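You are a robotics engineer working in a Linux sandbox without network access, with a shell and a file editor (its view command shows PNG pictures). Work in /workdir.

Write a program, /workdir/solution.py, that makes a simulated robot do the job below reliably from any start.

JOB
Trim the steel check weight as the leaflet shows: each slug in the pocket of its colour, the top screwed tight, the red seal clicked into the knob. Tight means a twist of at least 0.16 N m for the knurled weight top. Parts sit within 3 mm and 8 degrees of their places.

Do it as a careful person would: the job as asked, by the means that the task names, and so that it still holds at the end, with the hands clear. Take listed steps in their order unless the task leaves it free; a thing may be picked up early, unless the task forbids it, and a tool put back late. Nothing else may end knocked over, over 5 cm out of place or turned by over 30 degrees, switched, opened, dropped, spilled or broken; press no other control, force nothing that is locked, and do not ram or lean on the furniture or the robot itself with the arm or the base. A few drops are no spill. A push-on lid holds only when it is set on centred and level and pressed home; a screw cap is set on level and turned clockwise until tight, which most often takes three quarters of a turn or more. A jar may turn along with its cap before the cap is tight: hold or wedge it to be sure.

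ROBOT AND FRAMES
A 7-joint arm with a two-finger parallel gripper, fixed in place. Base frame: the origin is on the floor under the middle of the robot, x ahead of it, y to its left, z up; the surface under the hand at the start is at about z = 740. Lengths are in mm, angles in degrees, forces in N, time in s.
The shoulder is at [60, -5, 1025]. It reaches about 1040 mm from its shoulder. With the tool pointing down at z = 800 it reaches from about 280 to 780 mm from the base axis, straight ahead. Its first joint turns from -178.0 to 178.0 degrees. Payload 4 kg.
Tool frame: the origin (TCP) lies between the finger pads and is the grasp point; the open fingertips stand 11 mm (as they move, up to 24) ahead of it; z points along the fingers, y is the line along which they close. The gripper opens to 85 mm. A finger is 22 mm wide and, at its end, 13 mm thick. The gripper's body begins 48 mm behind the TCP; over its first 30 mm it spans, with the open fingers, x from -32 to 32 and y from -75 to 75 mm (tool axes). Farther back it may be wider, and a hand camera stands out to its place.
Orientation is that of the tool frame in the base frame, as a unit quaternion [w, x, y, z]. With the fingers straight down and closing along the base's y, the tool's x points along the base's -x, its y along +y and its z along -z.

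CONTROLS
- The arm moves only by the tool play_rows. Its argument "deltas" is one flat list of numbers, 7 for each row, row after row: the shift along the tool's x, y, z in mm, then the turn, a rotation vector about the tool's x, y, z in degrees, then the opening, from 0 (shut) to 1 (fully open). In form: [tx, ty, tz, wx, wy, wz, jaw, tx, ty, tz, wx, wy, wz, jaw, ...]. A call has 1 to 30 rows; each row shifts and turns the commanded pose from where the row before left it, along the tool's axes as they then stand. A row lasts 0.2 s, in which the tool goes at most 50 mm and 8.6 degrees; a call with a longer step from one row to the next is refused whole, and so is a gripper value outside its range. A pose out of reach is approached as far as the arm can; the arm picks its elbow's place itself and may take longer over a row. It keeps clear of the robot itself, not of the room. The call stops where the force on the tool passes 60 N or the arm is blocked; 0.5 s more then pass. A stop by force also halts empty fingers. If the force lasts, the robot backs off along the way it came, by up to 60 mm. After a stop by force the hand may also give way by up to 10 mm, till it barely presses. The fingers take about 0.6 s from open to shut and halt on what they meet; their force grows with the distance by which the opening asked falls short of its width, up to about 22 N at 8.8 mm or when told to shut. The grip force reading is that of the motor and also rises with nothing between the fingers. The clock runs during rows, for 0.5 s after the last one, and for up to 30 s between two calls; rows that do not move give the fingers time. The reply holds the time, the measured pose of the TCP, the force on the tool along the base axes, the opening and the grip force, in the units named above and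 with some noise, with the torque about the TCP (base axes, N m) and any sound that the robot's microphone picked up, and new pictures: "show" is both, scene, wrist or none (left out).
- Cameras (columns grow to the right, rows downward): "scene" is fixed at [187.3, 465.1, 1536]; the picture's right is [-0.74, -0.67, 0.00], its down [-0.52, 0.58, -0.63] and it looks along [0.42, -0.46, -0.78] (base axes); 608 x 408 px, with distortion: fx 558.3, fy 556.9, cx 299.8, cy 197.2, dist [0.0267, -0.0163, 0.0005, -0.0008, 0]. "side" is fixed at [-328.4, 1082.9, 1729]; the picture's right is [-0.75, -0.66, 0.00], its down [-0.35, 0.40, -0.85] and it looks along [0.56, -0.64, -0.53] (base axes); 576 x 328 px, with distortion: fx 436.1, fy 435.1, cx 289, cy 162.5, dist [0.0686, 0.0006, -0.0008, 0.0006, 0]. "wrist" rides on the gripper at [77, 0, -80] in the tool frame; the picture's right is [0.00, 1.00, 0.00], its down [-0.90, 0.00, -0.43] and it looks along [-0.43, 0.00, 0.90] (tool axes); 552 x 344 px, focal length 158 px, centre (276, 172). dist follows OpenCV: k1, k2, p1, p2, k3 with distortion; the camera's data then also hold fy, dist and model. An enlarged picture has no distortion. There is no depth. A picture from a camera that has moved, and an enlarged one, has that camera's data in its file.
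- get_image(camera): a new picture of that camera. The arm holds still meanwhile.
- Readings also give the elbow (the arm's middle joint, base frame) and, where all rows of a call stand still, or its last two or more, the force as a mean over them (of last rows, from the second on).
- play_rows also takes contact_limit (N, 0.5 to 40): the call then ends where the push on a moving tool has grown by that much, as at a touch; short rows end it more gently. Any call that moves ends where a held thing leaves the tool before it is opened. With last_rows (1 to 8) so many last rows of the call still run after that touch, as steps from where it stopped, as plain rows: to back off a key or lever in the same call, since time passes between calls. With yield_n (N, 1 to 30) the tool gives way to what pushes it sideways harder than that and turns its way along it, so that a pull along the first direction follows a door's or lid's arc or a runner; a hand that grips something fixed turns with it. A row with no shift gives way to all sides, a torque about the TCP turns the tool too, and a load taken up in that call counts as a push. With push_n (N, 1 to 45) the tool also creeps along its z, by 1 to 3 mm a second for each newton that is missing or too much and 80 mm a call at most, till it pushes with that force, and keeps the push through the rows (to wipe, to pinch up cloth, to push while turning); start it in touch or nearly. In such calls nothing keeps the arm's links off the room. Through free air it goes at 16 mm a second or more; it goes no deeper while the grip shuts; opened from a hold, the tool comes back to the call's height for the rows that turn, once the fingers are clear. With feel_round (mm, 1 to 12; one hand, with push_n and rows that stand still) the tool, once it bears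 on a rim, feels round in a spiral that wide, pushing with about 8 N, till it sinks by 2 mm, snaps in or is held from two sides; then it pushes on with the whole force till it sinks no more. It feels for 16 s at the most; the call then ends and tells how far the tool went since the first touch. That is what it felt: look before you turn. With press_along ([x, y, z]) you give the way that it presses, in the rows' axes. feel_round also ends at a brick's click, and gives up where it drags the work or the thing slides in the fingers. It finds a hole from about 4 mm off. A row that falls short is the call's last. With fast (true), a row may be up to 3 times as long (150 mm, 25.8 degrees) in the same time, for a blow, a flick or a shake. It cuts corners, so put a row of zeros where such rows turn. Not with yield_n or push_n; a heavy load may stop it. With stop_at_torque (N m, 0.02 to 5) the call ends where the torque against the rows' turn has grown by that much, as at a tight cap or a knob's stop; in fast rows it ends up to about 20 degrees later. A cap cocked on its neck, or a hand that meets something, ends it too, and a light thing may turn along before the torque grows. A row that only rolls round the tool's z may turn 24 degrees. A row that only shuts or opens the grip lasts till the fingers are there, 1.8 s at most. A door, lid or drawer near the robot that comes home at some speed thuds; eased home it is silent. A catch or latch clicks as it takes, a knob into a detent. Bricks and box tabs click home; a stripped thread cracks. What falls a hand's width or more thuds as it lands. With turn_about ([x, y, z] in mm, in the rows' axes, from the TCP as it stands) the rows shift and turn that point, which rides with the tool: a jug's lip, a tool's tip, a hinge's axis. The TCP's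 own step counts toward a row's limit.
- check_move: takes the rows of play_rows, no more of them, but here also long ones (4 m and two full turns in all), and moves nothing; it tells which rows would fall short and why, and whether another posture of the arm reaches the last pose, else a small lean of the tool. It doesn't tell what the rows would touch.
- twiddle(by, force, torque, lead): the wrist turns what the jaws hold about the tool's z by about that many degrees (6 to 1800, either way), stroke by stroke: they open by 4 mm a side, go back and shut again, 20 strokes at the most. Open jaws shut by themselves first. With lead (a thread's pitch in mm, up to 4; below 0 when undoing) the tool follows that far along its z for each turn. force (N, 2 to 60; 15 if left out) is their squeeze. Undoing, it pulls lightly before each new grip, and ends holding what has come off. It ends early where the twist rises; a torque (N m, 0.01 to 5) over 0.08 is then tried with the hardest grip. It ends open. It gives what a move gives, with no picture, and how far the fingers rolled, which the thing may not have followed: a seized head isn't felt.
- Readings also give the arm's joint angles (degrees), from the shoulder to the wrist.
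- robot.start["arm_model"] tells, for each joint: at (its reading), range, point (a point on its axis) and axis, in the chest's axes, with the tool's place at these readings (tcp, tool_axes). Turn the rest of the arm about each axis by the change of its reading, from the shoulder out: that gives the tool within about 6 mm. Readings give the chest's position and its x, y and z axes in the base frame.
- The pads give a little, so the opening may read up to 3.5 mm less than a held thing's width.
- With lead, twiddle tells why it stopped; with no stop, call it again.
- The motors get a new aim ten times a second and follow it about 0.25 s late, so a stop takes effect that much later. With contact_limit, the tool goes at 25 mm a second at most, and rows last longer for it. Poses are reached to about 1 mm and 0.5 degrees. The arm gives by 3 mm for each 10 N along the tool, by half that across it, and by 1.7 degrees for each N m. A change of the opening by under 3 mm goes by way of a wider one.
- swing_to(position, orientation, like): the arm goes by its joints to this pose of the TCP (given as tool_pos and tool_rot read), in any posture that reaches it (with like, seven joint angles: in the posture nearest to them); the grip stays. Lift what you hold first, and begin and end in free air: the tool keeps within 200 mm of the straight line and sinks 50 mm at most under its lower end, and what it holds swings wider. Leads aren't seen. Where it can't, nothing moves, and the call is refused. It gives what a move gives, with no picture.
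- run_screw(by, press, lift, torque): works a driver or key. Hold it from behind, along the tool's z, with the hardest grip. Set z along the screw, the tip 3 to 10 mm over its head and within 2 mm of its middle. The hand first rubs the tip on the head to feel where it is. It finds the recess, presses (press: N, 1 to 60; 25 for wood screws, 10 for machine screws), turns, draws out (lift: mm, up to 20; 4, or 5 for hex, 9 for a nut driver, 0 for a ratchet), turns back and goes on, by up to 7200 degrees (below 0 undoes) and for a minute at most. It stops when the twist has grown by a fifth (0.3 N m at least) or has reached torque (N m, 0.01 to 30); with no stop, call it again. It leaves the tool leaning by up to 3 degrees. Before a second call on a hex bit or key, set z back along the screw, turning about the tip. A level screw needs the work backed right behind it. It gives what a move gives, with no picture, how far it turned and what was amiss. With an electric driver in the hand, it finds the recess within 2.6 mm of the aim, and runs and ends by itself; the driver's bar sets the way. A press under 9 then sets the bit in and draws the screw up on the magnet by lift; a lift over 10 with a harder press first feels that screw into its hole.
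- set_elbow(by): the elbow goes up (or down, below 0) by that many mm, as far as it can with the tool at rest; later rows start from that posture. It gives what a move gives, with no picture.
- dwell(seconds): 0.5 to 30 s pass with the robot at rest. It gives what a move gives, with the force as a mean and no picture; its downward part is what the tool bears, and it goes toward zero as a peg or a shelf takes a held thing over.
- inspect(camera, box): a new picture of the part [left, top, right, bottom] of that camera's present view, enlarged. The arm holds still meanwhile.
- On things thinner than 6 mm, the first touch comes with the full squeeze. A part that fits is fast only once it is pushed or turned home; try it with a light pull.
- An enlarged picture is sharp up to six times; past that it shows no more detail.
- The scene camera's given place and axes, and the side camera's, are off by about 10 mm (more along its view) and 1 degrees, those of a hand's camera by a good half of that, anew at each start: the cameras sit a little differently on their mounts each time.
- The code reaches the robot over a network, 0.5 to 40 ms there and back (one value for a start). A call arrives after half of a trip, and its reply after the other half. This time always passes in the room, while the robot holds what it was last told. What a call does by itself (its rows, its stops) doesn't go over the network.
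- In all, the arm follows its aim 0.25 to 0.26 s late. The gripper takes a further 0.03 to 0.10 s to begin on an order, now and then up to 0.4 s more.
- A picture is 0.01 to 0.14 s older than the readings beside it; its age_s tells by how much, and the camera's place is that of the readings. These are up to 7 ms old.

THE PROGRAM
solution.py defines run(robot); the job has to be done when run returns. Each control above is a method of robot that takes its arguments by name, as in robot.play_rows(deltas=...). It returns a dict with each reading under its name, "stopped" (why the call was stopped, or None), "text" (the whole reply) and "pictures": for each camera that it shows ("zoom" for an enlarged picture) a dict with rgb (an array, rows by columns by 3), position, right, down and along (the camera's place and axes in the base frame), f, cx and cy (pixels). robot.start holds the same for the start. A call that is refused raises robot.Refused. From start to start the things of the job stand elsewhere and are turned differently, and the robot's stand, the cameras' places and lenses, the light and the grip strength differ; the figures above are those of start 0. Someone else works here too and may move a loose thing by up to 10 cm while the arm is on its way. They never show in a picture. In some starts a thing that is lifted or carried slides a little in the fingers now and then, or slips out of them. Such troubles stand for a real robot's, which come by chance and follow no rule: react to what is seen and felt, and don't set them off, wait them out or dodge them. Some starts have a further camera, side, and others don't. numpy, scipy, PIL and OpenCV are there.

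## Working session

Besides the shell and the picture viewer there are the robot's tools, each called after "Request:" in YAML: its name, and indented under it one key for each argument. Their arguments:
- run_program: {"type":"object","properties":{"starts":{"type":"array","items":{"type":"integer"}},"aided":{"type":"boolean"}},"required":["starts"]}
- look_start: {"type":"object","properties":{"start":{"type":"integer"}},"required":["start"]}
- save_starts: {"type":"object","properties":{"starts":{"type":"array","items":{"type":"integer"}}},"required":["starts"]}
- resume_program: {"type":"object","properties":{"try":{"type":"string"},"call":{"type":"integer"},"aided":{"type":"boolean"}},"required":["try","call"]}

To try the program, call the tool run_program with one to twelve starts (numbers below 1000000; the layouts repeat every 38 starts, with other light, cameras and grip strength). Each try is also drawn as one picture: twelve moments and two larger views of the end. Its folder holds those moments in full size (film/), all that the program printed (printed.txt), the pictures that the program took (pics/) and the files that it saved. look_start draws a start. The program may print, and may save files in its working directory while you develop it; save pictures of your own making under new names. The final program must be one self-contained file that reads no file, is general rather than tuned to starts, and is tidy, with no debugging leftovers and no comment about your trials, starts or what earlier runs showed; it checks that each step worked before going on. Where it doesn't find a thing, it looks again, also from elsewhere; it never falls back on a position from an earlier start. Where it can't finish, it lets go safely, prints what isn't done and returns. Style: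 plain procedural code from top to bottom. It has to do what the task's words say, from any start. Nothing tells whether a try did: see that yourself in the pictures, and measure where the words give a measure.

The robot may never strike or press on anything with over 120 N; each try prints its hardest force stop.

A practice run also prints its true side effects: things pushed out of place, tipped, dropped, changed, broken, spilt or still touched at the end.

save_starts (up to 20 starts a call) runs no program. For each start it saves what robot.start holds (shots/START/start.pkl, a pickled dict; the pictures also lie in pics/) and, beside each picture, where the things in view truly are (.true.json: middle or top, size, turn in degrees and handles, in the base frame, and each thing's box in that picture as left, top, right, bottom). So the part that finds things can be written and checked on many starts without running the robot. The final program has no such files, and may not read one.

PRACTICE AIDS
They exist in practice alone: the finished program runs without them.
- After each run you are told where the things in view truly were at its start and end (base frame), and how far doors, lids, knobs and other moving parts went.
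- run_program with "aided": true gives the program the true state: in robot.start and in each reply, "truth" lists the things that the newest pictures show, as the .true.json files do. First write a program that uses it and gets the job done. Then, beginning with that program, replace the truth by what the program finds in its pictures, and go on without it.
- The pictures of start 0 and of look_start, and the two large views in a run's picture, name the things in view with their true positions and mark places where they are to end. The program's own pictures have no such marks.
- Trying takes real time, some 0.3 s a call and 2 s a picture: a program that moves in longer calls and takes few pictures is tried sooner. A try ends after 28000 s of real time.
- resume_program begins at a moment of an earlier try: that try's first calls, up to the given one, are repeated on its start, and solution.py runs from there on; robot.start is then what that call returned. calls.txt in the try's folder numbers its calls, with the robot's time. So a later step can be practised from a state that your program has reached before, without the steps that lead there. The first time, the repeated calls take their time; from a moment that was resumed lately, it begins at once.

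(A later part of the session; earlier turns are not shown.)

Request:
run_program:
  starts: [2,7,25,26,14,15,16,17,18,19]
  aided: true

```text
start 2: the program ran to its end; ended at 1065 s after 600 calls; force stops 0; side effects: none; picture: runs/020_start2/film.png
truly, at the start (base frame, mm): red tipped slug middle [596.0, 137.0, 754.0], turned 78.0 degrees; blue tipped slug middle [736.0, 273.0, 754.0], turned -131.0 degrees; green tipped slug middle [547.0, 301.0, 754.0], turned -58.0 degrees; yellow tipped slug middle [608.0, 372.0, 754.0], turned -1.0 degrees; knurled weight top middle [736.0, -21.0, 768.0], turned 55.0 degrees; red seal middle [770.0, 412.0, 748.0], turned 70.0 degrees; check weight body middle [685.0, 190.0, 788.0], turned -90.0 degrees; slug holder middle [695.0, 340.0, 747.0], turned -90.0 degrees
truly, at the end (base frame, mm): red tipped slug middle [697.0, 203.0, 834.0], turned 81.0 degrees; green tipped slug middle [672.0, 177.0, 834.0], turned -57.0 degrees; yellow tipped slug middle [672.0, 202.0, 834.0], turned 48.0 degrees; knurled weight top middle [685.0, 190.0, 852.0], turned 53.0 degrees; red seal middle [685.0, 190.0, 882.0], turned -160.0 degrees; check weight body middle [685.0, 190.0, 788.0], turned -90.0 degrees; check weight leaflet middle [920.0, 138.0, 873.0], turned -90.0 degrees; slug holder middle [695.0, 340.0, 747.0], turned -90.0 degrees
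Trying the yellow slug again: the yellow slug did not show steadily at one place
Trying the yellow slug again: the yellow slug did not show steadily at one place
Trying the yellow slug again: the yellow slug did not show steadily at one place
Trying the yellow slug again: the yellow slug did not show steadily at one place
The top was screwed on by 3.0 turns, to 0.32 N m.
Trying the seal again: the seal has left the fingers
Trying the seal again: the seal did not show steadily at one place
Trying the seal again: the seal did not show steadily at one place
Trying the seal again: the seal has left the fingers
Done: the slugs are in their pockets, the top is tight and the seal has clicked in.

start 7: the program ran to its end; ended at 464 s after 305 calls; force stops 0; side effects: none; picture: runs/020_start7/film.png
truly, at the start (base frame, mm): red tipped slug middle [463.0, 199.0, 754.0], turned 165.0 degrees; blue tipped slug middle [560.0, 314.0, 754.0], turned -67.0 degrees; green tipped slug middle [653.0, 241.0, 754.0], turned -169.0 degrees; yellow tipped slug middle [642.0, 114.0, 754.0], turned -8.0 degrees; knurled weight top middle [649.0, -29.0, 768.0], turned -31.0 degrees; red seal middle [510.0, 397.0, 748.0], turned 81.0 degrees; check weight body middle [527.0, 159.0, 788.0], turned -45.0 degrees; slug holder middle [428.0, 272.0, 747.0], turned -45.0 degrees; check weight leaflet middle [724.0, 365.0, 873.0], turned -46.0 degrees; round pan middle [350.0, 484.0, 753.0], turned 45.0 degrees; pan carrier middle [226.0, 375.0, 748.0], turned -40.0 degrees
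truly, at the end (base frame, mm): red tipped slug middle [527.0, 177.0, 834.0], turned -2.0 degrees; blue tipped slug middle [545.0, 159.0, 834.0], turned -65.0 degrees; green tipped slug middle [526.0, 141.0, 834.0], turned -162.0 degrees; yellow tipped slug middle [509.0, 159.0, 834.0], turned -8.0 degrees; knurled weight top middle [527.0, 159.0, 852.0], turned -27.0 degrees; red seal middle [527.0, 159.0, 882.0], turned 55.0 degrees; check weight body middle [527.0, 159.0, 788.0], turned -45.0 degrees; slug holder middle [428.0, 272.0, 747.0], turned -45.0 degrees; check weight leaflet middle [724.0, 365.0, 873.0], turned -46.0 degrees
Trying the red slug again: the red slug has left the fingers
The top was screwed on by 3.0 turns, to 0.38 N m.
Done: the slugs are in their pockets, the top is tight and the seal has clicked in.

start 25: the program ran to its end; ended at 849 s after 746 calls; force stops 0; side effects: none; picture: runs/020_start25/film.png
truly, at the start (base frame, mm): red tipped slug middle [339.0, 579.0, 754.0], turned 83.0 degrees; blue tipped slug middle [258.0, 433.0, 747.0], turned -95.0 degrees; green tipped slug middle [282.0, 396.0, 754.0], turned 9.0 degrees; yellow tipped slug middle [496.0, 478.0, 754.0], turned 27.0 degrees; knurled weight top middle [513.0, 397.0, 768.0], turned -27.0 degrees; red seal middle [118.0, 595.0, 748.0], turned 168.0 degrees
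truly, at the end (base frame, mm): red tipped slug middle [347.0, 498.0, 834.0], turned 52.0 degrees; blue tipped slug middle [243.0, 432.0, 747.0], turned -117.0 degrees; green tipped slug middle [373.0, 473.0, 834.0], turned 5.0 degrees; yellow tipped slug middle [496.0, 478.0, 754.0], turned 27.0 degrees; knurled weight top middle [513.0, 397.0, 768.0], turned -27.0 degrees; red seal middle [118.0, 595.0, 748.0], turned 168.0 degrees; check weight body middle [360.0, 485.0, 788.0], turned 0.0 degrees; slug holder middle [212.0, 484.0, 747.0], turned -9.0 degrees; check weight leaflet middle [391.0, 757.0, 873.0], turned -4.0 degrees
Trying the blue slug again: the blue slug has left the fingers
Trying the blue slug again: the blue slug was not found
Trying the blue slug again: the blue slug was not found
Trying the blue slug again: the blue slug was not found
Trying the blue slug again: the blue slug was not found
Trying the blue slug again: the blue slug was not found
Trying the blue slug again: the blue slug was not found
Trying the blue slug again: the blue slug was not found
Trying the blue slug again: the blue slug was not found
Trying the blue slug again: the blue slug was not found
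Stopped: the blue slug could not be fitted
Not done: blue slug, yellow slug, top, seal

start 26: the program ran to its end; ended at 1406 s after 934 calls; force stops 0; side effects: none; picture: runs/020_start26/film.png
truly, at the start (base frame, mm): red tipped slug middle [582.0, 233.0, 754.0], turned 155.0 degrees; blue tipped slug middle [654.0, 133.0, 754.0], turned -162.0 degrees; green tipped slug middle [601.0, 19.0, 754.0], turned 112.0 degrees; yellow tipped slug middle [471.0, 153.0, 754.0], turned 107.0 degrees; knurled weight top middle [592.0, -127.0, 768.0], turned 163.0 degrees; red seal middle [690.0, 21.0, 748.0], turned 91.0 degrees; check weight body middle [585.0, 140.0, 788.0], turned -90.0 degrees
truly, at the end (base frame, mm): red tipped slug middle [598.0, 152.0, 834.0], turned 95.0 degrees; blue tipped slug middle [598.0, 128.0, 834.0], turned 150.0 degrees; green tipped slug middle [572.0, 128.0, 834.0], turned 127.0 degrees; yellow tipped slug middle [572.0, 153.0, 834.0], turned 114.0 degrees; knurled weight top middle [585.0, 140.0, 852.0], turned 163.0 degrees; red seal middle [700.0, 27.0, 748.0], turned 167.0 degrees; check weight body middle [585.0, 140.0, 788.0], turned -90.0 degrees; slug holder middle [595.0, 290.0, 747.0], turned -90.0 degrees; check weight leaflet middle [851.0, 92.0, 873.0], turned -93.0 degrees; power bank middle [775.0, -200.0, 748.0], turned -78.0 degrees
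The top was screwed on by 3.0 turns, to 0.44 N m.
Trying the seal again: the seal has left the fingers
Trying the seal again: the seal has left the fingers
Trying the seal again: no suitable grip on the seal was found
Trying the seal again: no suitable grip on the seal was found
Trying the seal again: no suitable grip on the seal was found
Trying the seal again: the seal has left the fingers
Trying the seal again: no suitable grip on the seal was found
Trying the seal again: no suitable grip on the seal was found
Trying the seal again: the seal has left the fingers
Trying the seal again: the seal has left the fingers
Stopped: the seal could not be fitted
Not done: seal

start 14: the program ran to its end; ended at 383 s after 275 calls; force stops 0; side effects: none; picture: runs/020_start14/film.png
truly, at the start (base frame, mm): red tipped slug middle [718.0, -7.0, 754.0], turned -178.0 degrees; blue tipped slug middle [568.0, 332.0, 754.0], turned -58.0 degrees; green tipped slug middle [645.0, -70.0, 754.0], turned -52.0 degrees; yellow tipped slug middle [668.0, 336.0, 754.0], turned 14.0 degrees; knurled weight top middle [526.0, 131.0, 768.0], turned -154.0 degrees; red seal middle [669.0, -20.0, 748.0], turned -153.0 degrees; pan carrier middle [575.0, 455.0, 748.0], turned -85.0 degrees; slug holder middle [645.0, 240.0, 747.0], turned -90.0 degrees
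truly, at the end (base frame, mm): red tipped slug middle [647.0, 102.0, 834.0], turned -168.0 degrees; blue tipped slug middle [647.0, 77.0, 834.0], turned -68.0 degrees; green tipped slug middle [622.0, 77.0, 834.0], turned -60.0 degrees; yellow tipped slug middle [622.0, 102.0, 834.0], turned 7.0 degrees; knurled weight top middle [635.0, 90.0, 852.0], turned -160.0 degrees; red seal middle [635.0, 90.0, 883.0], turned -114.0 degrees; check weight body middle [635.0, 90.0, 788.0], turned -90.0 degrees; slug holder middle [645.0, 240.0, 747.0], turned -90.0 degrees; check weight leaflet middle [894.0, 59.0, 873.0], turned -93.0 degrees
The top was screwed on by 3.0 turns, to 0.52 N m.
Done: the slugs are in their pockets, the top is tight and the seal has clicked in.

start 15: the program ran to its end; ended at 394 s after 282 calls; force stops 0; side effects: none; picture: runs/020_start15/film.png
truly, at the start (base frame, mm): red tipped slug middle [255.0, -646.0, 754.0], turned -81.0 degrees; blue tipped slug middle [204.0, -360.0, 754.0], turned 95.0 degrees; green tipped slug middle [64.0, -697.0, 754.0], turned 141.0 degrees; yellow tipped slug middle [61.0, -604.0, 754.0], turned 87.0 degrees; knurled weight top middle [88.0, -501.0, 768.0], turned 17.0 degrees; red seal middle [246.0, -572.0, 748.0], turned 115.0 degrees; check weight body middle [159.0, -597.0, 788.0], turned -135.0 degrees
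truly, at the end (base frame, mm): red tipped slug middle [178.0, -597.0, 834.0], turned -100.0 degrees; blue tipped slug middle [159.0, -615.0, 834.0], turned 90.0 degrees; green tipped slug middle [141.0, -597.0, 834.0], turned 134.0 degrees; yellow tipped slug middle [159.0, -579.0, 834.0], turned 162.0 degrees; knurled weight top middle [159.0, -597.0, 852.0], turned 26.0 degrees; red seal middle [159.0, -597.0, 882.0], turned 35.0 degrees; check weight body middle [159.0, -597.0, 788.0], turned -135.0 degrees; slug holder middle [272.0, -498.0, 747.0], turned -135.0 degrees; check weight leaflet middle [352.0, -795.0, 873.0], turned -133.0 degrees
The top was screwed on by 3.0 turns, to 0.33 N m.
Done: the slugs are in their pockets, the top is tight and the seal has clicked in.

start 16: the program ran to its end; ended at 371 s after 260 calls; force stops 0; side effects: none; picture: runs/020_start16/film.png
truly, at the start (base frame, mm): red tipped slug middle [170.0, 571.0, 754.0], turned 174.0 degrees; blue tipped slug middle [286.0, 513.0, 754.0], turned -102.0 degrees; green tipped slug middle [255.0, 645.0, 754.0], turned -46.0 degrees; yellow tipped slug middle [323.0, 737.0, 754.0], turned 147.0 degrees; knurled weight top middle [433.0, 543.0, 768.0], turned -151.0 degrees; red seal middle [225.0, 531.0, 748.0], turned -91.0 degrees; check weight body middle [315.0, 583.0, 788.0], turned -45.0 degrees
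truly, at the end (base frame, mm): red tipped slug middle [315.0, 601.0, 834.0], turned 166.0 degrees; blue tipped slug middle [333.0, 584.0, 834.0], turned -86.0 degrees; green tipped slug middle [314.0, 566.0, 834.0], turned -116.0 degrees; yellow tipped slug middle [297.0, 583.0, 834.0], turned 41.0 degrees; knurled weight top middle [315.0, 583.0, 852.0], turned -145.0 degrees; red seal middle [315.0, 583.0, 882.0], turned -100.0 degrees; check weight body middle [315.0, 583.0, 788.0], turned -45.0 degrees; slug holder middle [216.0, 696.0, 747.0], turned -45.0 degrees; check weight leaflet middle [511.0, 783.0, 873.0], turned -46.0 degrees
The top was screwed on by 3.0 turns, to 0.46 N m.
Done: the slugs are in their pockets, the top is tight and the seal has clicked in.

start 17: the program ran to its end; ended at 396 s after 290 calls; force stops 0; side effects: none; picture: runs/020_start17/film.png
truly, at the start (base frame, mm): red tipped slug middle [364.0, 334.0, 754.0], turned -71.0 degrees; blue tipped slug middle [395.0, 177.0, 754.0], turned -138.0 degrees; green tipped slug middle [375.0, 556.0, 754.0], turned -21.0 degrees; yellow tipped slug middle [309.0, 478.0, 754.0], turned -66.0 degrees; knurled weight top middle [597.0, 238.0, 768.0], turned 49.0 degrees; red seal middle [504.0, 436.0, 748.0], turned -134.0 degrees; pan carrier middle [156.0, 516.0, 748.0], turned -40.0 degrees
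truly, at the end (base frame, mm): red tipped slug middle [457.0, 318.0, 834.0], turned -32.0 degrees; blue tipped slug middle [474.0, 301.0, 834.0], turned -136.0 degrees; green tipped slug middle [456.0, 283.0, 834.0], turned -29.0 degrees; yellow tipped slug middle [439.0, 300.0, 834.0], turned -59.0 degrees; knurled weight top middle [456.0, 300.0, 852.0], turned 56.0 degrees; red seal middle [456.0, 300.0, 882.0], turned -113.0 degrees; check weight body middle [456.0, 300.0, 788.0], turned -45.0 degrees; slug holder middle [357.0, 414.0, 747.0], turned -45.0 degrees; check weight leaflet middle [665.0, 461.0, 873.0], turned -44.0 degrees
The top was screwed on by 3.0 turns, to 0.42 N m.
Done: the slugs are in their pockets, the top is tight and the seal has clicked in.

start 18: the program ran to its end; ended at 391 s after 270 calls; force stops 0; side effects: none; picture: runs/020_start18/film.png
truly, at the start (base frame, mm): red tipped slug middle [755.0, 146.0, 754.0], turned -123.0 degrees; blue tipped slug middle [741.0, 247.0, 754.0], turned -2.0 degrees; green tipped slug middle [600.0, 278.0, 754.0], turned -149.0 degrees; yellow tipped slug middle [658.0, 93.0, 754.0], turned -110.0 degrees; knurled weight top middle [573.0, -2.0, 768.0], turned -79.0 degrees; red seal middle [775.0, 286.0, 748.0], turned -157.0 degrees
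truly, at the end (base frame, mm): red tipped slug middle [648.0, 202.0, 834.0], turned -118.0 degrees; blue tipped slug middle [648.0, 177.0, 834.0], turned 20.0 degrees; green tipped slug middle [623.0, 178.0, 834.0], turned 123.0 degrees; yellow tipped slug middle [622.0, 202.0, 834.0], turned -26.0 degrees; knurled weight top middle [635.0, 190.0, 852.0], turned -76.0 degrees; red seal middle [635.0, 190.0, 882.0], turned -154.0 degrees; check weight body middle [635.0, 190.0, 788.0], turned -90.0 degrees; slug holder middle [645.0, 340.0, 747.0], turned -90.0 degrees; check weight leaflet middle [920.0, 200.0, 873.0], turned -91.0 degrees
The top was screwed on by 3.0 turns, to 0.34 N m.
Done: the slugs are in their pockets, the top is tight and the seal has clicked in.

start 19: the program ran to its end; ended at 0 s after 1 calls; force stops 0; side effects: none; picture: runs/020_start19/film.png
truly, at the start (base frame, mm): red tipped slug middle [213.0, 621.0, 754.0], turned 177.0 degrees; blue tipped slug middle [201.0, 399.0, 754.0], turned 94.0 degrees; green tipped slug middle [325.0, 574.0, 754.0], turned -179.0 degrees; yellow tipped slug middle [-48.0, 590.0, 754.0], turned -99.0 degrees; knurled weight top middle [320.0, 494.0, 768.0], turned -174.0 degrees; red seal middle [142.0, 443.0, 748.0], turned 55.0 degrees; check weight body middle [210.0, 535.0, 788.0], turned 0.0 degrees
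truly, at the end (base frame, mm): red tipped slug middle [213.0, 621.0, 754.0], turned 177.0 degrees; blue tipped slug middle [201.0, 399.0, 754.0], turned 94.0 degrees; green tipped slug middle [325.0, 574.0, 754.0], turned -179.0 degrees; yellow tipped slug middle [-48.0, 590.0, 754.0], turned -99.0 degrees; knurled weight top middle [320.0, 494.0, 768.0], turned -174.0 degrees; red seal middle [142.0, 443.0, 748.0], turned 55.0 degrees; check weight body middle [210.0, 535.0, 788.0], turned 0.0 degrees
Stopped: it found no way there; nothing moved
Not done: red slug, green slug, blue slug, yellow slug, top, seal
```

```bash
cd /workdir && cat mk.sh && cat src/a_head.py src/b_arm.py src/c_pics.py
```

```text
#!/bin/sh
cd /workdir; cat src/[a-z]_*.py "$@" > solution.py; python3 -c "import ast;ast.parse(open('solution.py').read())"; wc -l solution.py
"""Trim the steel check weight: slugs into their pockets, top screwed tight, seal clicked in.

Lengths are in mm, angles in degrees. A hand pose is [x, y, z, heading, lean]: the heading is
that of the camera's side of the hand, and a positive lean tips the fingers towards it.
A part is a dict with its name, the middle of its foot and its axis from foot to head.
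"""
from functools import lru_cache
from itertools import product

import cv2
import numpy as np
from scipy.optimize import least_squares, minimize
from scipy.spatial.transform import Rotation

UP = np.array([0.0, 0.0, 1.0])
CIRCLE = np.array([[np.cos(angle), np.sin(angle), 0.0] for angle in np.arange(24) * np.pi / 12])

# Every part is a stack of cylinders along its axis: (from, to, radius).
SLUG_RADIUS = {"red": 9.5, "green": 8.0, "blue": 6.5, "yellow": 5.5}
SHAPES = {name: [(0, 28, radius)] for name, radius in SLUG_RADIUS.items()}
SHAPES["top"] = [(0, 30, 36), (30, 42, 11), (42, 56, 18)]
SHAPES["seal"] = [(0, 7, 4), (7, 17, 8)]
SHAPES["body"] = [(0, 82, 45), (82, 96, 30)]
LOOSE = [*SLUG_RADIUS, "top", "seal"]  # in the leaflet's order
GRIP_DEPTH = {**dict.fromkeys(SLUG_RADIUS, 10.0), "top": 13.0, "seal": 8.0}
SEAT_DEPTH = {**dict.fromkeys(SLUG_RADIUS, 16.0), "top": 7.0, "seal": 7.0}

TABLE_GUESS = 740.0
BODY_HEIGHT = 96.0
KNOB_HEIGHT = 140.0  # above the table, with the top screwed home
POCKET_CIRCLE = 17.68
RING_OFFSET = 1.75  # from a slug's radius to that of the coloured ring round its pocket
KNOB_HOLE_EDGES = (4.95, 0.0), (4.25, 0.7)  # radius and depth of the two edges of its chamfer
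THREAD_PITCH = 1.5
TOP_HOME_DEPTH = 12.0  # SEAT_DEPTH is where it rests on the thread
SAFE_TWIST = 0.21  # N m: the 0.16 that counts as tight, and a margin for the sensor's noise
FIRM_TWIST = 0.31  # N m: no need to turn any harder
RACK_HEIGHT = 15.0
LEAFLET_WIDTH, LEAFLET_HEIGHT, LEAFLET_DEPTH = 420.0, 270.0, 260.0
WORK_RADIUS = 430.0  # round the body

FULL_OPENING = 85.0
JAW_PLAY = 9.0  # how much wider than a part the fingers open
STANDOFF = 45.0

arm = {}
bench = {}


class Trouble(Exception):
    """A step did not work out; the message says what was seen or felt."""


def label(name):
    return name + " slug" if name in SLUG_RADIUS else name


def unit(vector):
    return vector / np.linalg.norm(vector)


def level(heading):
    """Horizontal unit vector(s) with this heading."""
    angle = np.radians(heading)
    return np.stack([np.cos(angle), np.sin(angle), 0 * angle], -1)


def heading_of(vector):
    return np.degrees(np.arctan2(vector[1], vector[0]))


def wrap(angle):
    return (angle + 180.0) % 360.0 - 180.0


def turned(rotation_vector):
    return Rotation.from_rotvec(rotation_vector, degrees=True).as_matrix()


# ---------------------------------------------------------------- moving the arm

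def frame(pose):
    """The tool's axes, as columns, at a hand pose."""
    ahead = level(pose[3])
    lean = np.radians(pose[4])
    x = ahead * np.cos(lean) + UP * np.sin(lean)
    z = ahead * np.sin(lean) - UP * np.cos(lean)
    return np.column_stack([x, [ahead[1], -ahead[0], 0.0], z])


def shifted(pose, shift):
    return np.concatenate([pose[:3] + shift, pose[3:]])


def backed(pose, distance):
    """The pose this far back along the fingers."""
    return shifted(pose, -distance * frame(pose)[:, 2])


def outward(point):
    """The heading from the shoulder to a point."""
    return heading_of(point[:3] - arm["shoulder"])


def hand_pose(point, heading, lean):
    """A pose whose heading is counted so that the wrist does not wind up."""
    return np.array([*point, outward(point) + wrap(heading - outward(point)), lean])


def tip_reach(opening):
    """How far the fingertips stand ahead of the TCP at this opening."""
    return np.interp(opening, [0, 20, 35, 50, 65, 85], [24.0, 24.0, 23.0, 21.0, 18.0, 11.0])


def learn_arm(start):
    """Take the shoulder's place and the lengths of the links from the arm's model."""
    model = start["arm_model"]
    points = np.array(model["point"])
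    arm["shoulder"] = np.array(start["chest position"]) + [points[0][0], points[0][1], points[1][2]]
    ends = [points[1], points[3], points[5], np.array(model["tcp"])]
    arm["links"] = np.linalg.norm(np.diff(ends, axis=0), axis=1)


def joints_for(pose):
    """Joint angles with the elbow up, or None where the pose is not within easy reach."""
    upper, fore, hand = arm["links"]
    axes = frame(pose)
    reach = pose[:3] - hand * axes[:, 2] - arm["shoulder"]
    span = np.linalg.norm(reach)
    if not 290 < span < upper + fore - 5 or np.hypot(*reach[:2]) < 200:
        return None
    bearing = heading_of(reach)
    elbow = np.arccos((span ** 2 - upper ** 2 - fore ** 2) / (2 * upper * fore))
    shoulder = np.arccos(reach[2] / span) - np.arctan2(fore * np.sin(elbow), upper + fore * np.cos(elbow))
    forearm = level(bearing) * np.sin(shoulder + elbow) + UP * np.cos(shoulder + elbow)
    side = level(bearing + 90)
    hinge = np.cross(forearm, axes[:, 2])
    bend = np.degrees(np.arccos(forearm @ axes[:, 2]))
    twist = -np.degrees(np.arctan2(np.cross(side, hinge) @ forearm, side @ hinge))
    roll = np.degrees(np.arctan2(np.cross(hinge, axes[:, 1]) @ axes[:, 2], -hinge @ axes[:, 1]))
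    if not 12 < bend < 112 or abs(twist) > 100 or abs(roll) > 160 or abs(bearing) > 168:
        return None
    return [bearing, np.degrees(shoulder), 0.0, np.degrees(elbow), twist, bend, roll]


def note(reply):
    """Keep the readings of a reply."""
    w, x, y, z = reply["tool_rot"]
    arm.update(reply=reply, at=np.array(reply["tool_pos"], float), width=reply["grip_width"],
               axes=Rotation.from_quat([x, y, z, w]).as_matrix(), heard=arm["heard"] + (reply.get("heard") or ""))
    return reply


def take_stock():
    """After a stop, go on from where the tool really is."""
    x, y, z = arm["axes"].T
    arm.update(pose=hand_pose(arm["at"], heading_of(y) + 90, np.degrees(np.arctan2(x[2], -z[2]))), aim=arm["axes"])


def between(start, end, step, turn):
    """Evenly spaced poses after start up to end."""
    change = end - start
    count = max(np.linalg.norm(change[:3]) / step, np.linalg.norm(change[3:]) / turn, 1)
    return np.linspace(start, end, int(np.ceil(count)) + 1)[1:]


def play(poses, **options):
    """Take the hand through these poses; return why it stopped, or None."""
    for first in range(0, len(poses), 30):
        deltas = []
        for pose in poses[first:first + 30]:
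            axes = frame(pose)
            deltas += [*arm["aim"].T @ (pose[:3] - arm["pose"][:3]),
                       *Rotation.from_matrix(arm["aim"].T @ axes).as_rotvec(degrees=True),
                       arm["opening"] / FULL_OPENING]
            arm.update(pose=np.array(pose, float), aim=axes)
        reply = note(arm["robot"].play_rows(deltas=[float(value) for value in deltas], **options))
        short = "push_n" not in options and np.linalg.norm(arm["at"] - arm["pose"][:3]) > 12
        if reply["stopped"] or short or "push_n" in options:
            take_stock()
        if arm["held"] and "left the tool" in (reply["stopped"] or ""):
            note(arm["robot"].dwell(seconds=1.0))
        if arm["held"] and arm["width"] < arm["held"]["width"] - 4:
            name, arm["held"] = arm["held"]["name"], None
            raise Trouble(f"the {label(name)} has left the fingers")
        if reply["stopped"] or short:
            return reply["stopped"] or "the arm fell short"
    return None


def move(pose, step=25.0, turn=8.0, **options):
    """A straight move and a moment of rest; return why it stopped, or None."""
    stopped = play([*between(arm["pose"], pose, step, turn), pose], **options)
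    # Part of the miss at the end of one move is still there at the end of the next.
    arm["pose"][:3] += 0.5 * (arm["at"] - arm["pose"][:3])
    return stopped


def settle(pose, tolerance):
    """Move to a pose in free air and correct till the readings show the hand there."""
    for _ in range(6):
        stopped = move(pose)
        if stopped:
            raise Trouble(stopped)
        miss = arm["at"] - pose[:3]
        if np.hypot(*miss[:2]) < tolerance and abs(miss[2]) < 2 * tolerance:
            return


def feel_to(pose, force):
    """Move slowly towards a pose; return whether something stopped the hand."""
    return move(pose, step=3.0, contact_limit=force) is not None


def set_jaws(opening):
    arm["opening"] = float(np.clip(opening, 0, FULL_OPENING))
    play([arm["pose"]] * 4)


def swing(pose):
    """Go to a pose by the joints, into the posture with the elbow up."""
    x, y, z, w = Rotation.from_matrix(frame(pose)).as_quat()
    reply = note(arm["robot"].swing_to(position=[float(value) for value in pose[:3]],
                                       orientation=[float(value) for value in (w, x, y, z)],
                                       like=[float(value) for value in joints_for(pose)]))
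    arm.update(pose=np.array(pose, float), aim=frame(pose))
    if reply["stopped"]:
        take_stock()
        raise Trouble("the arm was stopped on its way: " + reply["stopped"])
    note(arm["robot"].dwell(seconds=0.5))


# ---------------------------------------------------------------- pictures

def placed(picture, mount=None):
    """Where the hand camera really stood for a picture, and its axes as columns."""
    mount = arm["mount"] if mount is None else mount
    given = np.column_stack([picture["right"], picture["down"], picture["along"]])
    return picture["position"] + given @ mount[:3], given @ turned(mount[3:])


def calibrated(picture):
    eye, axes = placed(picture)
    return dict(picture, eye=eye, axes=axes)


def project(picture, points):
    local = (np.asarray(points, float) - picture["eye"]) @ picture["axes"]
    return local[..., :2] / np.maximum(local[..., 2:], 1e-3) * picture["f"] + [picture["cx"], picture["cy"]]


def on_plane(picture, pixel, height):
    """The point at this height that shows at a pixel."""
    ray = picture["axes"] @ [pixel[0] - picture["cx"], pixel[1] - picture["cy"], picture["f"]]
    return picture["eye"] + ray * (height - picture["eye"][2]) / ray[2]


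def sample(picture, layer, points):
    """The values of a layer of the picture where a 2-D array of points shows; 0 outside it."""
    pixels = np.clip(project(picture, points), -9999, 9999).astype(np.float32)
    return cv2.remap(np.asarray(layer, np.float32), pixels[..., 0], pixels[..., 1], cv2.INTER_LINEAR)


def plane_grid(middle, half, pitch):
    steps = np.arange(-half, half + pitch / 2, pitch)
    x, y = np.meshgrid(steps, steps)
    return np.stack([x, y, 0 * x], -1) + middle


def learn_camera(start):
    """Keep the hand camera's lens and its given place on the tool."""
    picture = start["pictures"]["wrist"]
    given = np.column_stack([picture["right"], picture["down"], picture["along"]])
    arm["lens"] = {key: picture[key] for key in ("f", "cx", "cy")}
    arm["size"] = np.array(picture["rgb"].shape[1::-1])
    arm["camera"] = arm["axes"].T @ (picture["position"] - arm["at"]), arm["axes"].T @ given
    arm.update(mount=np.zeros(6), balance=np.ones(3))


def camera_at(position, axes):
    """The hand camera's view, without a picture, with the tool at this place."""
    offset, given = arm["camera"]
    right, down, along = (axes @ given).T
    return calibrated(dict(arm["lens"], position=position + axes @ offset, right=right, down=down, along=along))


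def enlarge(box):
    return calibrated(arm["robot"].inspect(camera="wrist", box=[int(edge) for edge in box])["pictures"]["zoom"])


def close_up(point, radius):
    """An enlarged picture of what lies within this radius of a point."""
    view = camera_at(arm["at"], arm["axes"])
    depth = max((point - view["eye"]) @ view["axes"][:, 2], 40.0)
    half = np.minimum(max(radius * view["f"] / depth, 22) * arm["size"] / arm["size"][1], arm["size"] / 2)
    middle = np.clip(project(view, point), half, arm["size"] - half)
    return enlarge([*(middle - half), *(middle + half)])


def panorama():
    """The view ahead of the fingers, put together from enlarged tiles."""
    zoom = 3
    width, height = arm["size"]
    rgb = np.zeros((int(0.7 * zoom * height), zoom * width, 3), np.uint8)
    lens = {key: zoom * value for key, value in arm["lens"].items()}
    for top in (0.0, 0.33 * height):
        for left in (0.0, 0.32 * width, 0.64 * width):
            tile = enlarge([left, top, left + 0.36 * width, top + 0.36 * height])
            scale = lens["f"] / tile["f"]
            warp = np.array([[scale, 0, lens["cx"] - scale * tile["cx"]], [0, scale, lens["cy"] - scale * tile["cy"]]])
            cv2.warpAffine(tile["rgb"], warp, rgb.shape[1::-1], dst=rgb, borderMode=cv2.BORDER_TRANSPARENT)
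    return dict(tile, rgb=rgb, **lens)


def tints(rgb):
    """How strongly each pixel shows each of the four colours, whatever its brightness."""
    red, green, blue = np.moveaxis((rgb * arm["balance"]).astype(np.float32), -1, 0)
    scale = np.maximum(np.maximum(red, green), blue) + 15
    return {"red": (red - np.maximum(green, blue)) / scale, "green": (green - np.maximum(red, blue)) / scale,
            "blue": (blue - np.maximum(red, green)) / scale, "yellow": (np.minimum(red, green) - blue) / scale,
            "orange": (red - green) / scale, "light": scale}
```

```bash
cd /workdir && cat src/d_body.py src/e_parts.py
```

```text
# ---------------------------------------------------------------- the body and the camera's mount

def spot_pockets(picture, middle, half):
    """The four coloured rings within half of a point, roughly, or None."""
    grid = plane_grid(middle, half, 1.0)
    colours = tints(sample(picture, picture["rgb"], grid))
    steps = np.arange(-20, 21)
    circle = (abs(np.hypot(*np.meshgrid(steps, steps)) - POCKET_CIRCLE) < 1.5).astype(np.uint8)
    ringness, pattern = {}, 1.0
    for name, radius in SLUG_RADIUS.items():
        contrasts = []
        for way in level(np.arange(12) * 30.0):
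            on, outside, inside = (cv2.warpAffine(colours[name], np.column_stack([np.eye(2), -way[:2] * (radius + out)]),
                                                  grid.shape[:2]) for out in (RING_OFFSET, 4.7, -1.8))
            contrasts.append(on - np.maximum(outside, inside))
        ringness[name] = np.sort(contrasts, axis=0)[2:8].mean(0)
        pattern = pattern * np.maximum(cv2.dilate(ringness[name], circle), 1e-4)
    best = np.unravel_index(pattern.argmax(), pattern.shape)
    if pattern[best] ** 0.25 < 0.025:
        return None
    near = abs(np.linalg.norm(grid - grid[best], axis=-1) - POCKET_CIRCLE) < 2.5
    pockets = {name: grid[near][ringness[name][near].argmax()] for name in SLUG_RADIUS}
    centre = np.mean(list(pockets.values()), axis=0)
    if any(abs(np.linalg.norm(pocket - centre) - POCKET_CIRCLE) > 3 for pocket in pockets.values()):
        return None
    return pockets


def fit_ring(picture, name, middle):
    """The exact middle of a pocket's coloured ring near a point, or None."""
    colour = tints(picture["rgb"])[name]
    ways = level(np.arange(72) * 5.0)
    for span in (3.0, 1.5):
        radii = SLUG_RADIUS[name] + RING_OFFSET + np.arange(-span, span + 0.01, 0.05)
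        profiles = sample(picture, colour, middle + ways[:, None] * radii[:, None])
        peak = profiles.max(1)
        floor = np.maximum(profiles[:, 0], profiles[:, -1])
        seen = peak - floor > 0.1
        if seen.sum() < 36:
            return None
        weight = np.maximum(profiles - (peak + floor)[:, None] / 2, 0)[seen]
        found = middle + ways[seen] * ((weight * radii).sum(1) / weight.sum(1))[:, None]
        fit = least_squares(lambda c: np.hypot(*(found[:, :2] - c[:2]).T) - c[2], [*middle[:2], radii.mean()],
                            loss="cauchy", f_scale=0.1)
        middle = np.array([*fit.x[:2], middle[2]])
    return middle if abs(fit.x[2] - radii.mean()) < 0.8 and np.median(abs(fit.fun)) < 0.15 else None


def find_knob_hole(picture, guess, half):
    """The middle of the hole in the knob, within half of a point and at its height, or None."""
    shade = np.log(cv2.GaussianBlur(picture["rgb"], (0, 0), 0.7).mean(-1) + 10).astype(np.float32)
    grid = plane_grid(guess, half, 0.15)
    edge = 0.0
    for way, (radius, drop) in product(CIRCLE, KNOB_HOLE_EDGES):
        outside, inside = (sample(picture, shade, grid + way * (radius + out) - drop * UP) for out in (0.25, -0.25))
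        edge = edge + np.tanh(abs(outside - inside) / 0.3) / (2 * len(CIRCLE))
    return grid[edge > 0.96 * edge.max()].mean(0) if edge.max() > 0.33 else None


def calibrate(pockets):
    """See the rings from several sides; solve for their places and for the camera's mount and colour cast."""
    centre = np.mean(list(pockets.values()), axis=0)
    ahead = outward(centre)
    sightings, steel = [], []
    for turn, lean, distance, back, aside in ((0, 15, 170, 30, 110), (0, 15, 170, 30, -110), (-55, 25, 80, 20, 0),
                                              (-110, 0, 65, 20, 0), (0, 5, 50, 80, 0), (110, 0, 65, 20, 0),
                                              (55, 25, 80, 20, 0), (0, 0, 50, 20, 0)):
        pose = backed(hand_pose(centre - back * level(ahead) + aside * level(ahead + 90), ahead + turn, lean), distance)
        if joints_for(pose) is None:
            continue
        travel(pose)
        picture = close_up(centre, 50)
        rough = spot_pockets(picture, centre, 55)
        for index, name in enumerate(rough or ()):
            ring = fit_ring(picture, name, rough[name])
            if ring is not None:
                sightings.append((picture, index, project(picture, ring)))
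        if rough:
            steel += list(sample(picture, picture["rgb"], plane_grid(np.mean(list(rough.values()), 0), 4, 1)).reshape(-1, 3))
    if len(sightings) < 18:
        raise Trouble("the pockets could not be seen from enough sides")

    def misses(unknown):
        result = []
        for picture, index, pixel in sightings:
            eye, axes = placed(picture, unknown[:6])
            seen = on_plane(dict(picture, eye=eye, axes=axes), pixel, unknown[8])
            result += list((seen - unknown[6:9] - POCKET_CIRCLE * level(unknown[9 + index]))[:2])
        return np.concatenate([result, 0.01 * unknown[:3], 0.1 * unknown[3:6]])

    guess = [*arm["mount"], *centre, *[heading_of(pocket - centre) for pocket in pockets.values()]]
    fit = least_squares(misses, guess, loss="soft_l1", f_scale=0.3)
    if np.median(abs(fit.fun)) > 0.4:
        raise Trouble("the views of the pockets do not agree")
    arm["mount"] = fit.x[:6]
    steel = np.array([colour for colour in steel if 20 < colour.min() and colour.max() < 240])
    if len(steel):
        arm["balance"] = np.median(steel.mean(1, keepdims=True) / steel, axis=0)
    return {name: fit.x[6:9] + POCKET_CIRCLE * level(angle) for name, angle in zip(pockets, fit.x[9:])}


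def keep_body(pockets):
    """Note where the body stands, with all that has been fitted to it."""
    foot = np.mean(list(pockets.values()), axis=0) - BODY_HEIGHT * UP
    bench.update(pockets=pockets, table=foot[2])
    bench["parts"]["body"] = upright("body", foot)


def find_body():
    """Look round for the body, beginning where the scene camera points, and measure it."""
    scene = arm["robot"].start["pictures"]["scene"]
    ahead = heading_of(scene["position"] + scene["along"] * (TABLE_GUESS - scene["position"][2]) / scene["along"][2])
    for turn, radius in ((0, 520), (0, 440), (25, 560), (-25, 560), (60, 520), (-60, 520)):
        pose = hand_pose(radius * level(ahead + turn) + (TABLE_GUESS + 340) * UP, ahead + turn, 15)
        if joints_for(pose) is None:
            continue
        swing(pose)
        picture = panorama()
        pockets = spot_pockets(picture, np.array([*picture["eye"][:2], TABLE_GUESS + BODY_HEIGHT]), 400)
        if pockets:
            keep_body(pockets)
            try:
                keep_body(calibrate(pockets))
                return
            except Trouble as trouble:
                print("Looking for the body again:", trouble)
                travel(within_reach(np.array([*arm["pose"][:2], TABLE_GUESS + 330, *arm["pose"][3:]])))
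    raise Trouble("the weight's body was not found")


# ---------------------------------------------------------------- finding the loose parts

def length_of(name):
    return SHAPES[name][-1][1]


def middle_of(part):
    return part["foot"] + part["axis"] * length_of(part["name"]) / 2


def upright(name, foot):
    return {"name": name, "foot": np.array(foot, float), "axis": UP, "floor": foot[2], "likeness": 0.0}


def resting(name, place, floor, tilt, heading):
    """A part that stands (tilt 0), lies (90) or stands on its head (180) over a place."""
    axis = UP * np.cos(np.radians(tilt)) + level(heading) * np.sin(np.radians(tilt))
    height = max(radius for _, _, radius in SHAPES[name]) if tilt == 90 else length_of(name) / 2
    return dict(upright(name, [*place[:2], floor + height] - axis * length_of(name) / 2), axis=axis, floor=floor)


def end_for_end(part):
    return dict(part, foot=part["foot"] + part["axis"] * length_of(part["name"]), axis=-part["axis"])


def basis(part):
    """Two directions across a part and its axis, as rows."""
    x, y, z = part["axis"]
    side = np.arctan2(y, x)
    return np.array([[z * np.cos(side), z * np.sin(side), -np.hypot(x, y)], [-np.sin(side), np.cos(side), 0], [x, y, z]])


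@lru_cache(maxsize=None)
def rims(name, hidden, grow):
    """For each cylinder of a part, four circles that span it, in the part's own axes."""
    clouds = []
    for start, end, radius in SHAPES[name]:
        start, end, radius = max(start, hidden) - grow, end + grow, radius + grow
        circles = (start, radius - 1), (start + 1, radius), (end - 1, radius), (end, radius - 1)
        clouds.append(np.concatenate([CIRCLE * across + UP * along for along, across in circles]))
    return np.array(clouds)


def outlines(part, grow=0.0):
    """The points that span each cylinder of a part, less the length that is hidden at its foot."""
    mirroring = part["name"] == "top" and part["axis"][2] > 0.9 and grow < 1  # the skirt's wall looks like the table
    return list(part["foot"] + rims(part["name"], 28 if mirroring else part.get("hidden", 0), grow) @ basis(part))


def in_front(picture, cloud):
    """Points that span as much of a convex body as lies in front of the camera."""
    depth = (cloud - picture["eye"]) @ picture["axes"][:, 2] - 10
    front = depth > 0
    share = depth[front, None] / (depth[front, None] - depth[~front])
    cuts = cloud[front, None] + share[..., None] * (cloud[~front] - cloud[front, None])
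    return np.concatenate([cloud[front], cuts.reshape(-1, 3)])


def cover(picture, clouds):
    """The window of the picture where these convex bodies show, and how much of each pixel they cover."""
    pixels = [project(picture, in_front(picture, cloud)) for cloud in clouds]
    pixels = [points for points in pixels if len(points)] or [np.full((1, 2), -9.0)]
    size = np.array(picture["rgb"].shape[1::-1])
    low = np.clip(np.concatenate(pixels).min(0).astype(int) - 2, 0, size - 1)
    high = np.clip(np.concatenate(pixels).max(0).astype(int) + 3, low + 1, size)
    mask = np.zeros((high - low)[::-1], np.uint8)
    for points in pixels:
        cv2.fillConvexPoly(mask, cv2.convexHull(np.int32((points - low) * 16)), 255, cv2.LINE_AA, 4)
    return np.s_[low[1]:high[1], low[0]:high[0]], mask / np.float32(255)


def shown(picture, things):
    """A layer that is 1 where any of these things shows, each a list of convex bodies."""
    layer = np.zeros(picture["rgb"].shape[:2], np.float32)
    for window, mask in (cover(picture, clouds) for clouds in things):
        layer[window] = np.maximum(layer[window], mask)
    return layer


def total(picture, layer, clouds):
    """The sum of a layer over what these bodies cover, and the area of that."""
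    window, mask = cover(picture, clouds)
    return float((mask * layer[window]).sum()), float(mask.sum())


def with_clues(picture, expected=None):
    """Add layers that tell, from -1 to 1, how much each pixel looks like each material and part."""
    tint = tints(cv2.GaussianBlur(picture["rgb"], (0, 0), 0.8))
    orange = np.where(picture["rgb"][..., 0] > 245, np.maximum(tint["orange"], 0.2), tint["orange"])
    unlike_wood = np.maximum(tint["yellow"] - 1.4 * orange - 0.03, tint["yellow"] + tint["orange"] - 0.62)
    unlike_wood += shown(picture, [outlines(bench["parts"]["body"])[1:]])
    brass = np.minimum(tint["yellow"] - 0.13, unlike_wood) / 0.06
    table = (tint["green"] - 0.45 * bench["green"]) / (0.3 * bench["green"])
    layers = {"brass": brass, "table": table, "blue": (tint["blue"] - 0.14) / 0.06,
              "red": np.minimum(tint["red"] - 0.24, 0.16 - tint["yellow"]) / 0.06,
              "green": np.minimum((tint["green"] - bench["green"] - 0.05) / 0.05, -brass),
              "steel": np.minimum(-table, (0.14 - np.max([tint[name] for name in SLUG_RADIUS], 0)) / 0.04)}
    layers = {name: np.clip(layer, -1, 1).astype(np.float32) for name, layer in layers.items()}

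    # What the fitted parts, the leaflets and the fingers cover is no evidence, unless a part is expected there.
    fitted = {name: outlines(bench["parts"][name], 1.0) for name in bench["fitted"]}
    slugs = [fitted[name] for name in SLUG_RADIUS if name in fitted and "top" not in fitted]
    sheets = [[corners] for corners in bench["leaflets"]]
    fingers = [[corners] for corners in finger_corners()]
    free = shown(picture, [outlines(expected, 1.5)] if expected else [])
    layers["steel"] = np.minimum(layers["steel"], 1 - shown(picture, [*fitted.values(), *sheets, *fingers]) + free)
    ceiling = 1 - shown(picture, slugs + sheets) + free
    layers.update({name: np.minimum(layers[name], ceiling) for name in ("brass", "red", "green", "blue")})

    streak = int(4 * picture["f"] / (picture["eye"][2] - bench["table"]))
    closed = cv2.morphologyEx(layers["brass"], cv2.MORPH_CLOSE, np.ones((streak + 1, streak + 1)))
    layers["brass"] = np.where(tint["light"] > 235, closed, layers["brass"])  # glints count as brass
    lit = np.clip((tint["light"] / np.median(tint["light"]) - 0.9) / 0.3, -1, 1)
    layers["yellow"] = np.minimum(layers["brass"], 0.5 * lit)
    layers["colour"] = np.max([layers[name] for name in ("brass", "red", "green", "blue")], 0)
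    for name in SLUG_RADIUS:
        either = cv2.morphologyEx(np.maximum(layers["brass"], layers[name]), cv2.MORPH_CLOSE, np.ones((3, 3)))
        stray = 0 if name == "yellow" else 1.5 * np.maximum(layers[name], 0)
        layers[name, "wall"], layers[name, "end"] = either - stray, stray + 0.5 * layers[name]
    layers["seal", "wall"], layers["top", "wall"] = layers["red"], layers["steel"]
    return {**picture, **layers, "light": tint["light"]}


def agreement(picture, part):
    """The evidence in the picture for a part in this pose, and the area that it covers."""
    name = part["name"]
    evidence, area = total(picture, picture[name, "wall"], outlines(part))
    eye_along = (picture["eye"] - part["foot"]) @ part["axis"]
    end = np.clip(eye_along, 0, length_of(name))
    if name in SLUG_RADIUS and end != eye_along:  # both ends of a slug are painted
        paint = part["foot"] + (CIRCLE * (SLUG_RADIUS[name] - 1.2) + UP * end) @ basis(part)
        evidence += total(picture, picture[name, "end"], [paint])[0]
    return evidence, area


def likeness(picture, part):
    """About 1 where the part fills its outline, with bare table round it."""
    evidence, area = agreement(picture, part)
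    window, wide = cover(picture, outlines(part, 4.0))
    border = np.maximum(wide - shown(picture, [outlines(part, 0.3)])[window], 0)
    more = np.maximum(picture["steel" if part["name"] == "top" else "colour"][window], 0)
    bare = np.maximum(picture["table"][window], 0)
    score = evidence / (area + 20) - float((border * (more + 0.25 * (1 - bare))).sum() / (border.sum() + 1))
    pixels = project(picture, np.concatenate(outlines(part)))
    score -= 2 * ((pixels < 0) | (pixels > picture["rgb"].shape[1::-1])).any(1).mean()
    if part["name"] == "top" and part["axis"][2] > 0.9:
        face = part["foot"] + length_of("top") * UP + CIRCLE * np.array([1.5, 3, 9, 12])[:, None, None]
        light = sample(picture, picture["light"], face)
        score -= 0.4 * (np.percentile(light[:2], 20) > 0.7 * np.median(light[2:]))  # the knob has a dark hole
    return score


def best_fit(picture, make, steps, tolerance):
    """Vary the numbers that make() turns into a part, from zero on, till it agrees best with the picture."""
    simplex = np.vstack([np.zeros(len(steps)), np.diag(steps)])
    fit = minimize(lambda values: -agreement(picture, make(values))[0], simplex[0], method="Nelder-Mead",
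                   options={"initial_simplex": simplex, "xatol": tolerance, "fatol": np.inf, "maxfev": 200})
    return make(fit.x)


def refit(picture, part, step, tolerance):
    """Shift a resting part, and turn it if it lies, to where the picture shows it."""
    place, heading = middle_of(part)[:2], heading_of(part["axis"])
    tilt = 90 - 90 * round(part["axis"][2])
    return best_fit(picture, lambda v: resting(part["name"], place + v[:2], part["floor"], tilt, heading + 4 * v[2:].sum()),
                    [step] * (3 if tilt == 90 else 2), tolerance)


def floors_behind(picture, pixel):
    """The heights of the surfaces on which a part that shows at this pixel may rest."""
    floors = []
    for name in ("body", "top"):
        if name in bench["fitted"]:
            foot = bench["parts"][name]["foot"]
            floors += [foot[2] + end for _, end, radius in SHAPES[name]
                       if np.linalg.norm((on_plane(picture, pixel, foot[2] + end + 7) - foot)[:2]) < radius + 2]
    around = on_plane(picture, pixel, bench["table"] + RACK_HEIGHT) + 19 * CIRCLE[None]
    wooden = sample(picture, np.maximum(np.maximum(picture["table"], picture["steel"]), picture["colour"]), around) < 0
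    return floors or [bench["table"], bench["table"] + RACK_HEIGHT][:2 if wooden.mean() > 0.5 else 1]


def within(points, parts, margin=0.0):
    """Whether any of these points lies within any of these parts."""
    for part in parts:
        local = (points - part["foot"]) @ basis(part).T
        along, across = local[..., 2], np.hypot(local[..., 0], local[..., 1])
        if any(((start < along) & (along < end) & (across < radius + margin)).any()
               for start, end, radius in SHAPES[part["name"]]):
            return True
    return False


def blobs(picture, layer, middle, half, size, count):
    """The pixels of the most marked patches of about this size in a layer, within half of a point."""
    pitch = size / 5
    grid = plane_grid(middle, half, pitch)
    marked = np.maximum(sample(picture, layer, grid), 0)
    response = cv2.GaussianBlur(marked, (0, 0), 4) - cv2.GaussianBlur(marked, (0, 0), 12)
    peaks = (response == cv2.dilate(response, np.ones((11, 11)))) & (response > 0.2)
    peaks &= np.linalg.norm(grid - middle, axis=-1) < half
    return project(picture, grid[peaks][np.argsort(-response[peaks])[:count]])


def candidates(picture, names, middle, half):
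    """Poses of these parts that the picture may show within half of a point, as (likeness, part)."""
    small, big = [name for name in names if name != "top"], [name for name in names if name == "top"]
    seeds = [(small, pixel) for pixel in blobs(picture, picture["colour"], middle, half, 6, 16) if small]
    seeds += [(big, pixel) for pixel in blobs(picture, picture["steel"], middle, half, 22, 6) if big]
    fitted, found = [bench["parts"][name] for name in bench["fitted"]], []
    for group, pixel in seeds:
        for name, floor in product(group, floors_behind(picture, pixel)):
            place = on_plane(picture, pixel, floor + SHAPES[name][-1][2])
            lying = max((resting(name, place, floor, 90, heading) for heading in range(0, 360, 30)),
                        key=lambda part: agreement(picture, part)[0])
            place = on_plane(picture, pixel, floor + length_of(name) / 2)
            for tilt, guess in ((0, resting(name, place, floor, 0, 0)), (90, lying)):
                part = refit(picture, guess, 4.0, 0.8)
                if likeness(picture, part) < 0.15 or within(middle_of(part), fitted, 3):
                    continue
                for flip in (0,) if name in SLUG_RADIUS else (0, 180):
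                    heading = heading_of(part["axis"]) + flip
                    guess = resting(name, middle_of(part), floor, tilt or flip, heading)
                    exact = refit(picture, guess, 1.0, 0.08)
                    unusual = 0.04 * (tilt or flip) / 90 + 0.04 * (floor != bench["table"])
                    found.append((likeness(picture, exact) - unusual, exact))
    return sorted(found, key=lambda entry: -entry[0])


def recognise(picture, names, middle, half, least):
    """Give each part the patch that is most like it, and each patch to one part at the most."""
    parts = {}
    for score, part in candidates(picture, names, middle, half):
        size = total(picture, picture["table"], outlines(part))[1]
        shared = [size + total(picture, picture["table"], outlines(other))[1]
                  - total(picture, picture["table"], outlines(part) + outlines(other))[1] for other in parts.values()]
        mistaken = any(name == part["name"] and np.linalg.norm(middle_of(part) - place) < 12
                       for name, place in bench["mistaken"])
        if score > least and part["name"] not in parts and max(shared, default=0) < 0.3 * size and not mistaken:
            parts[part["name"]] = dict(part, likeness=score)
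    return parts
```

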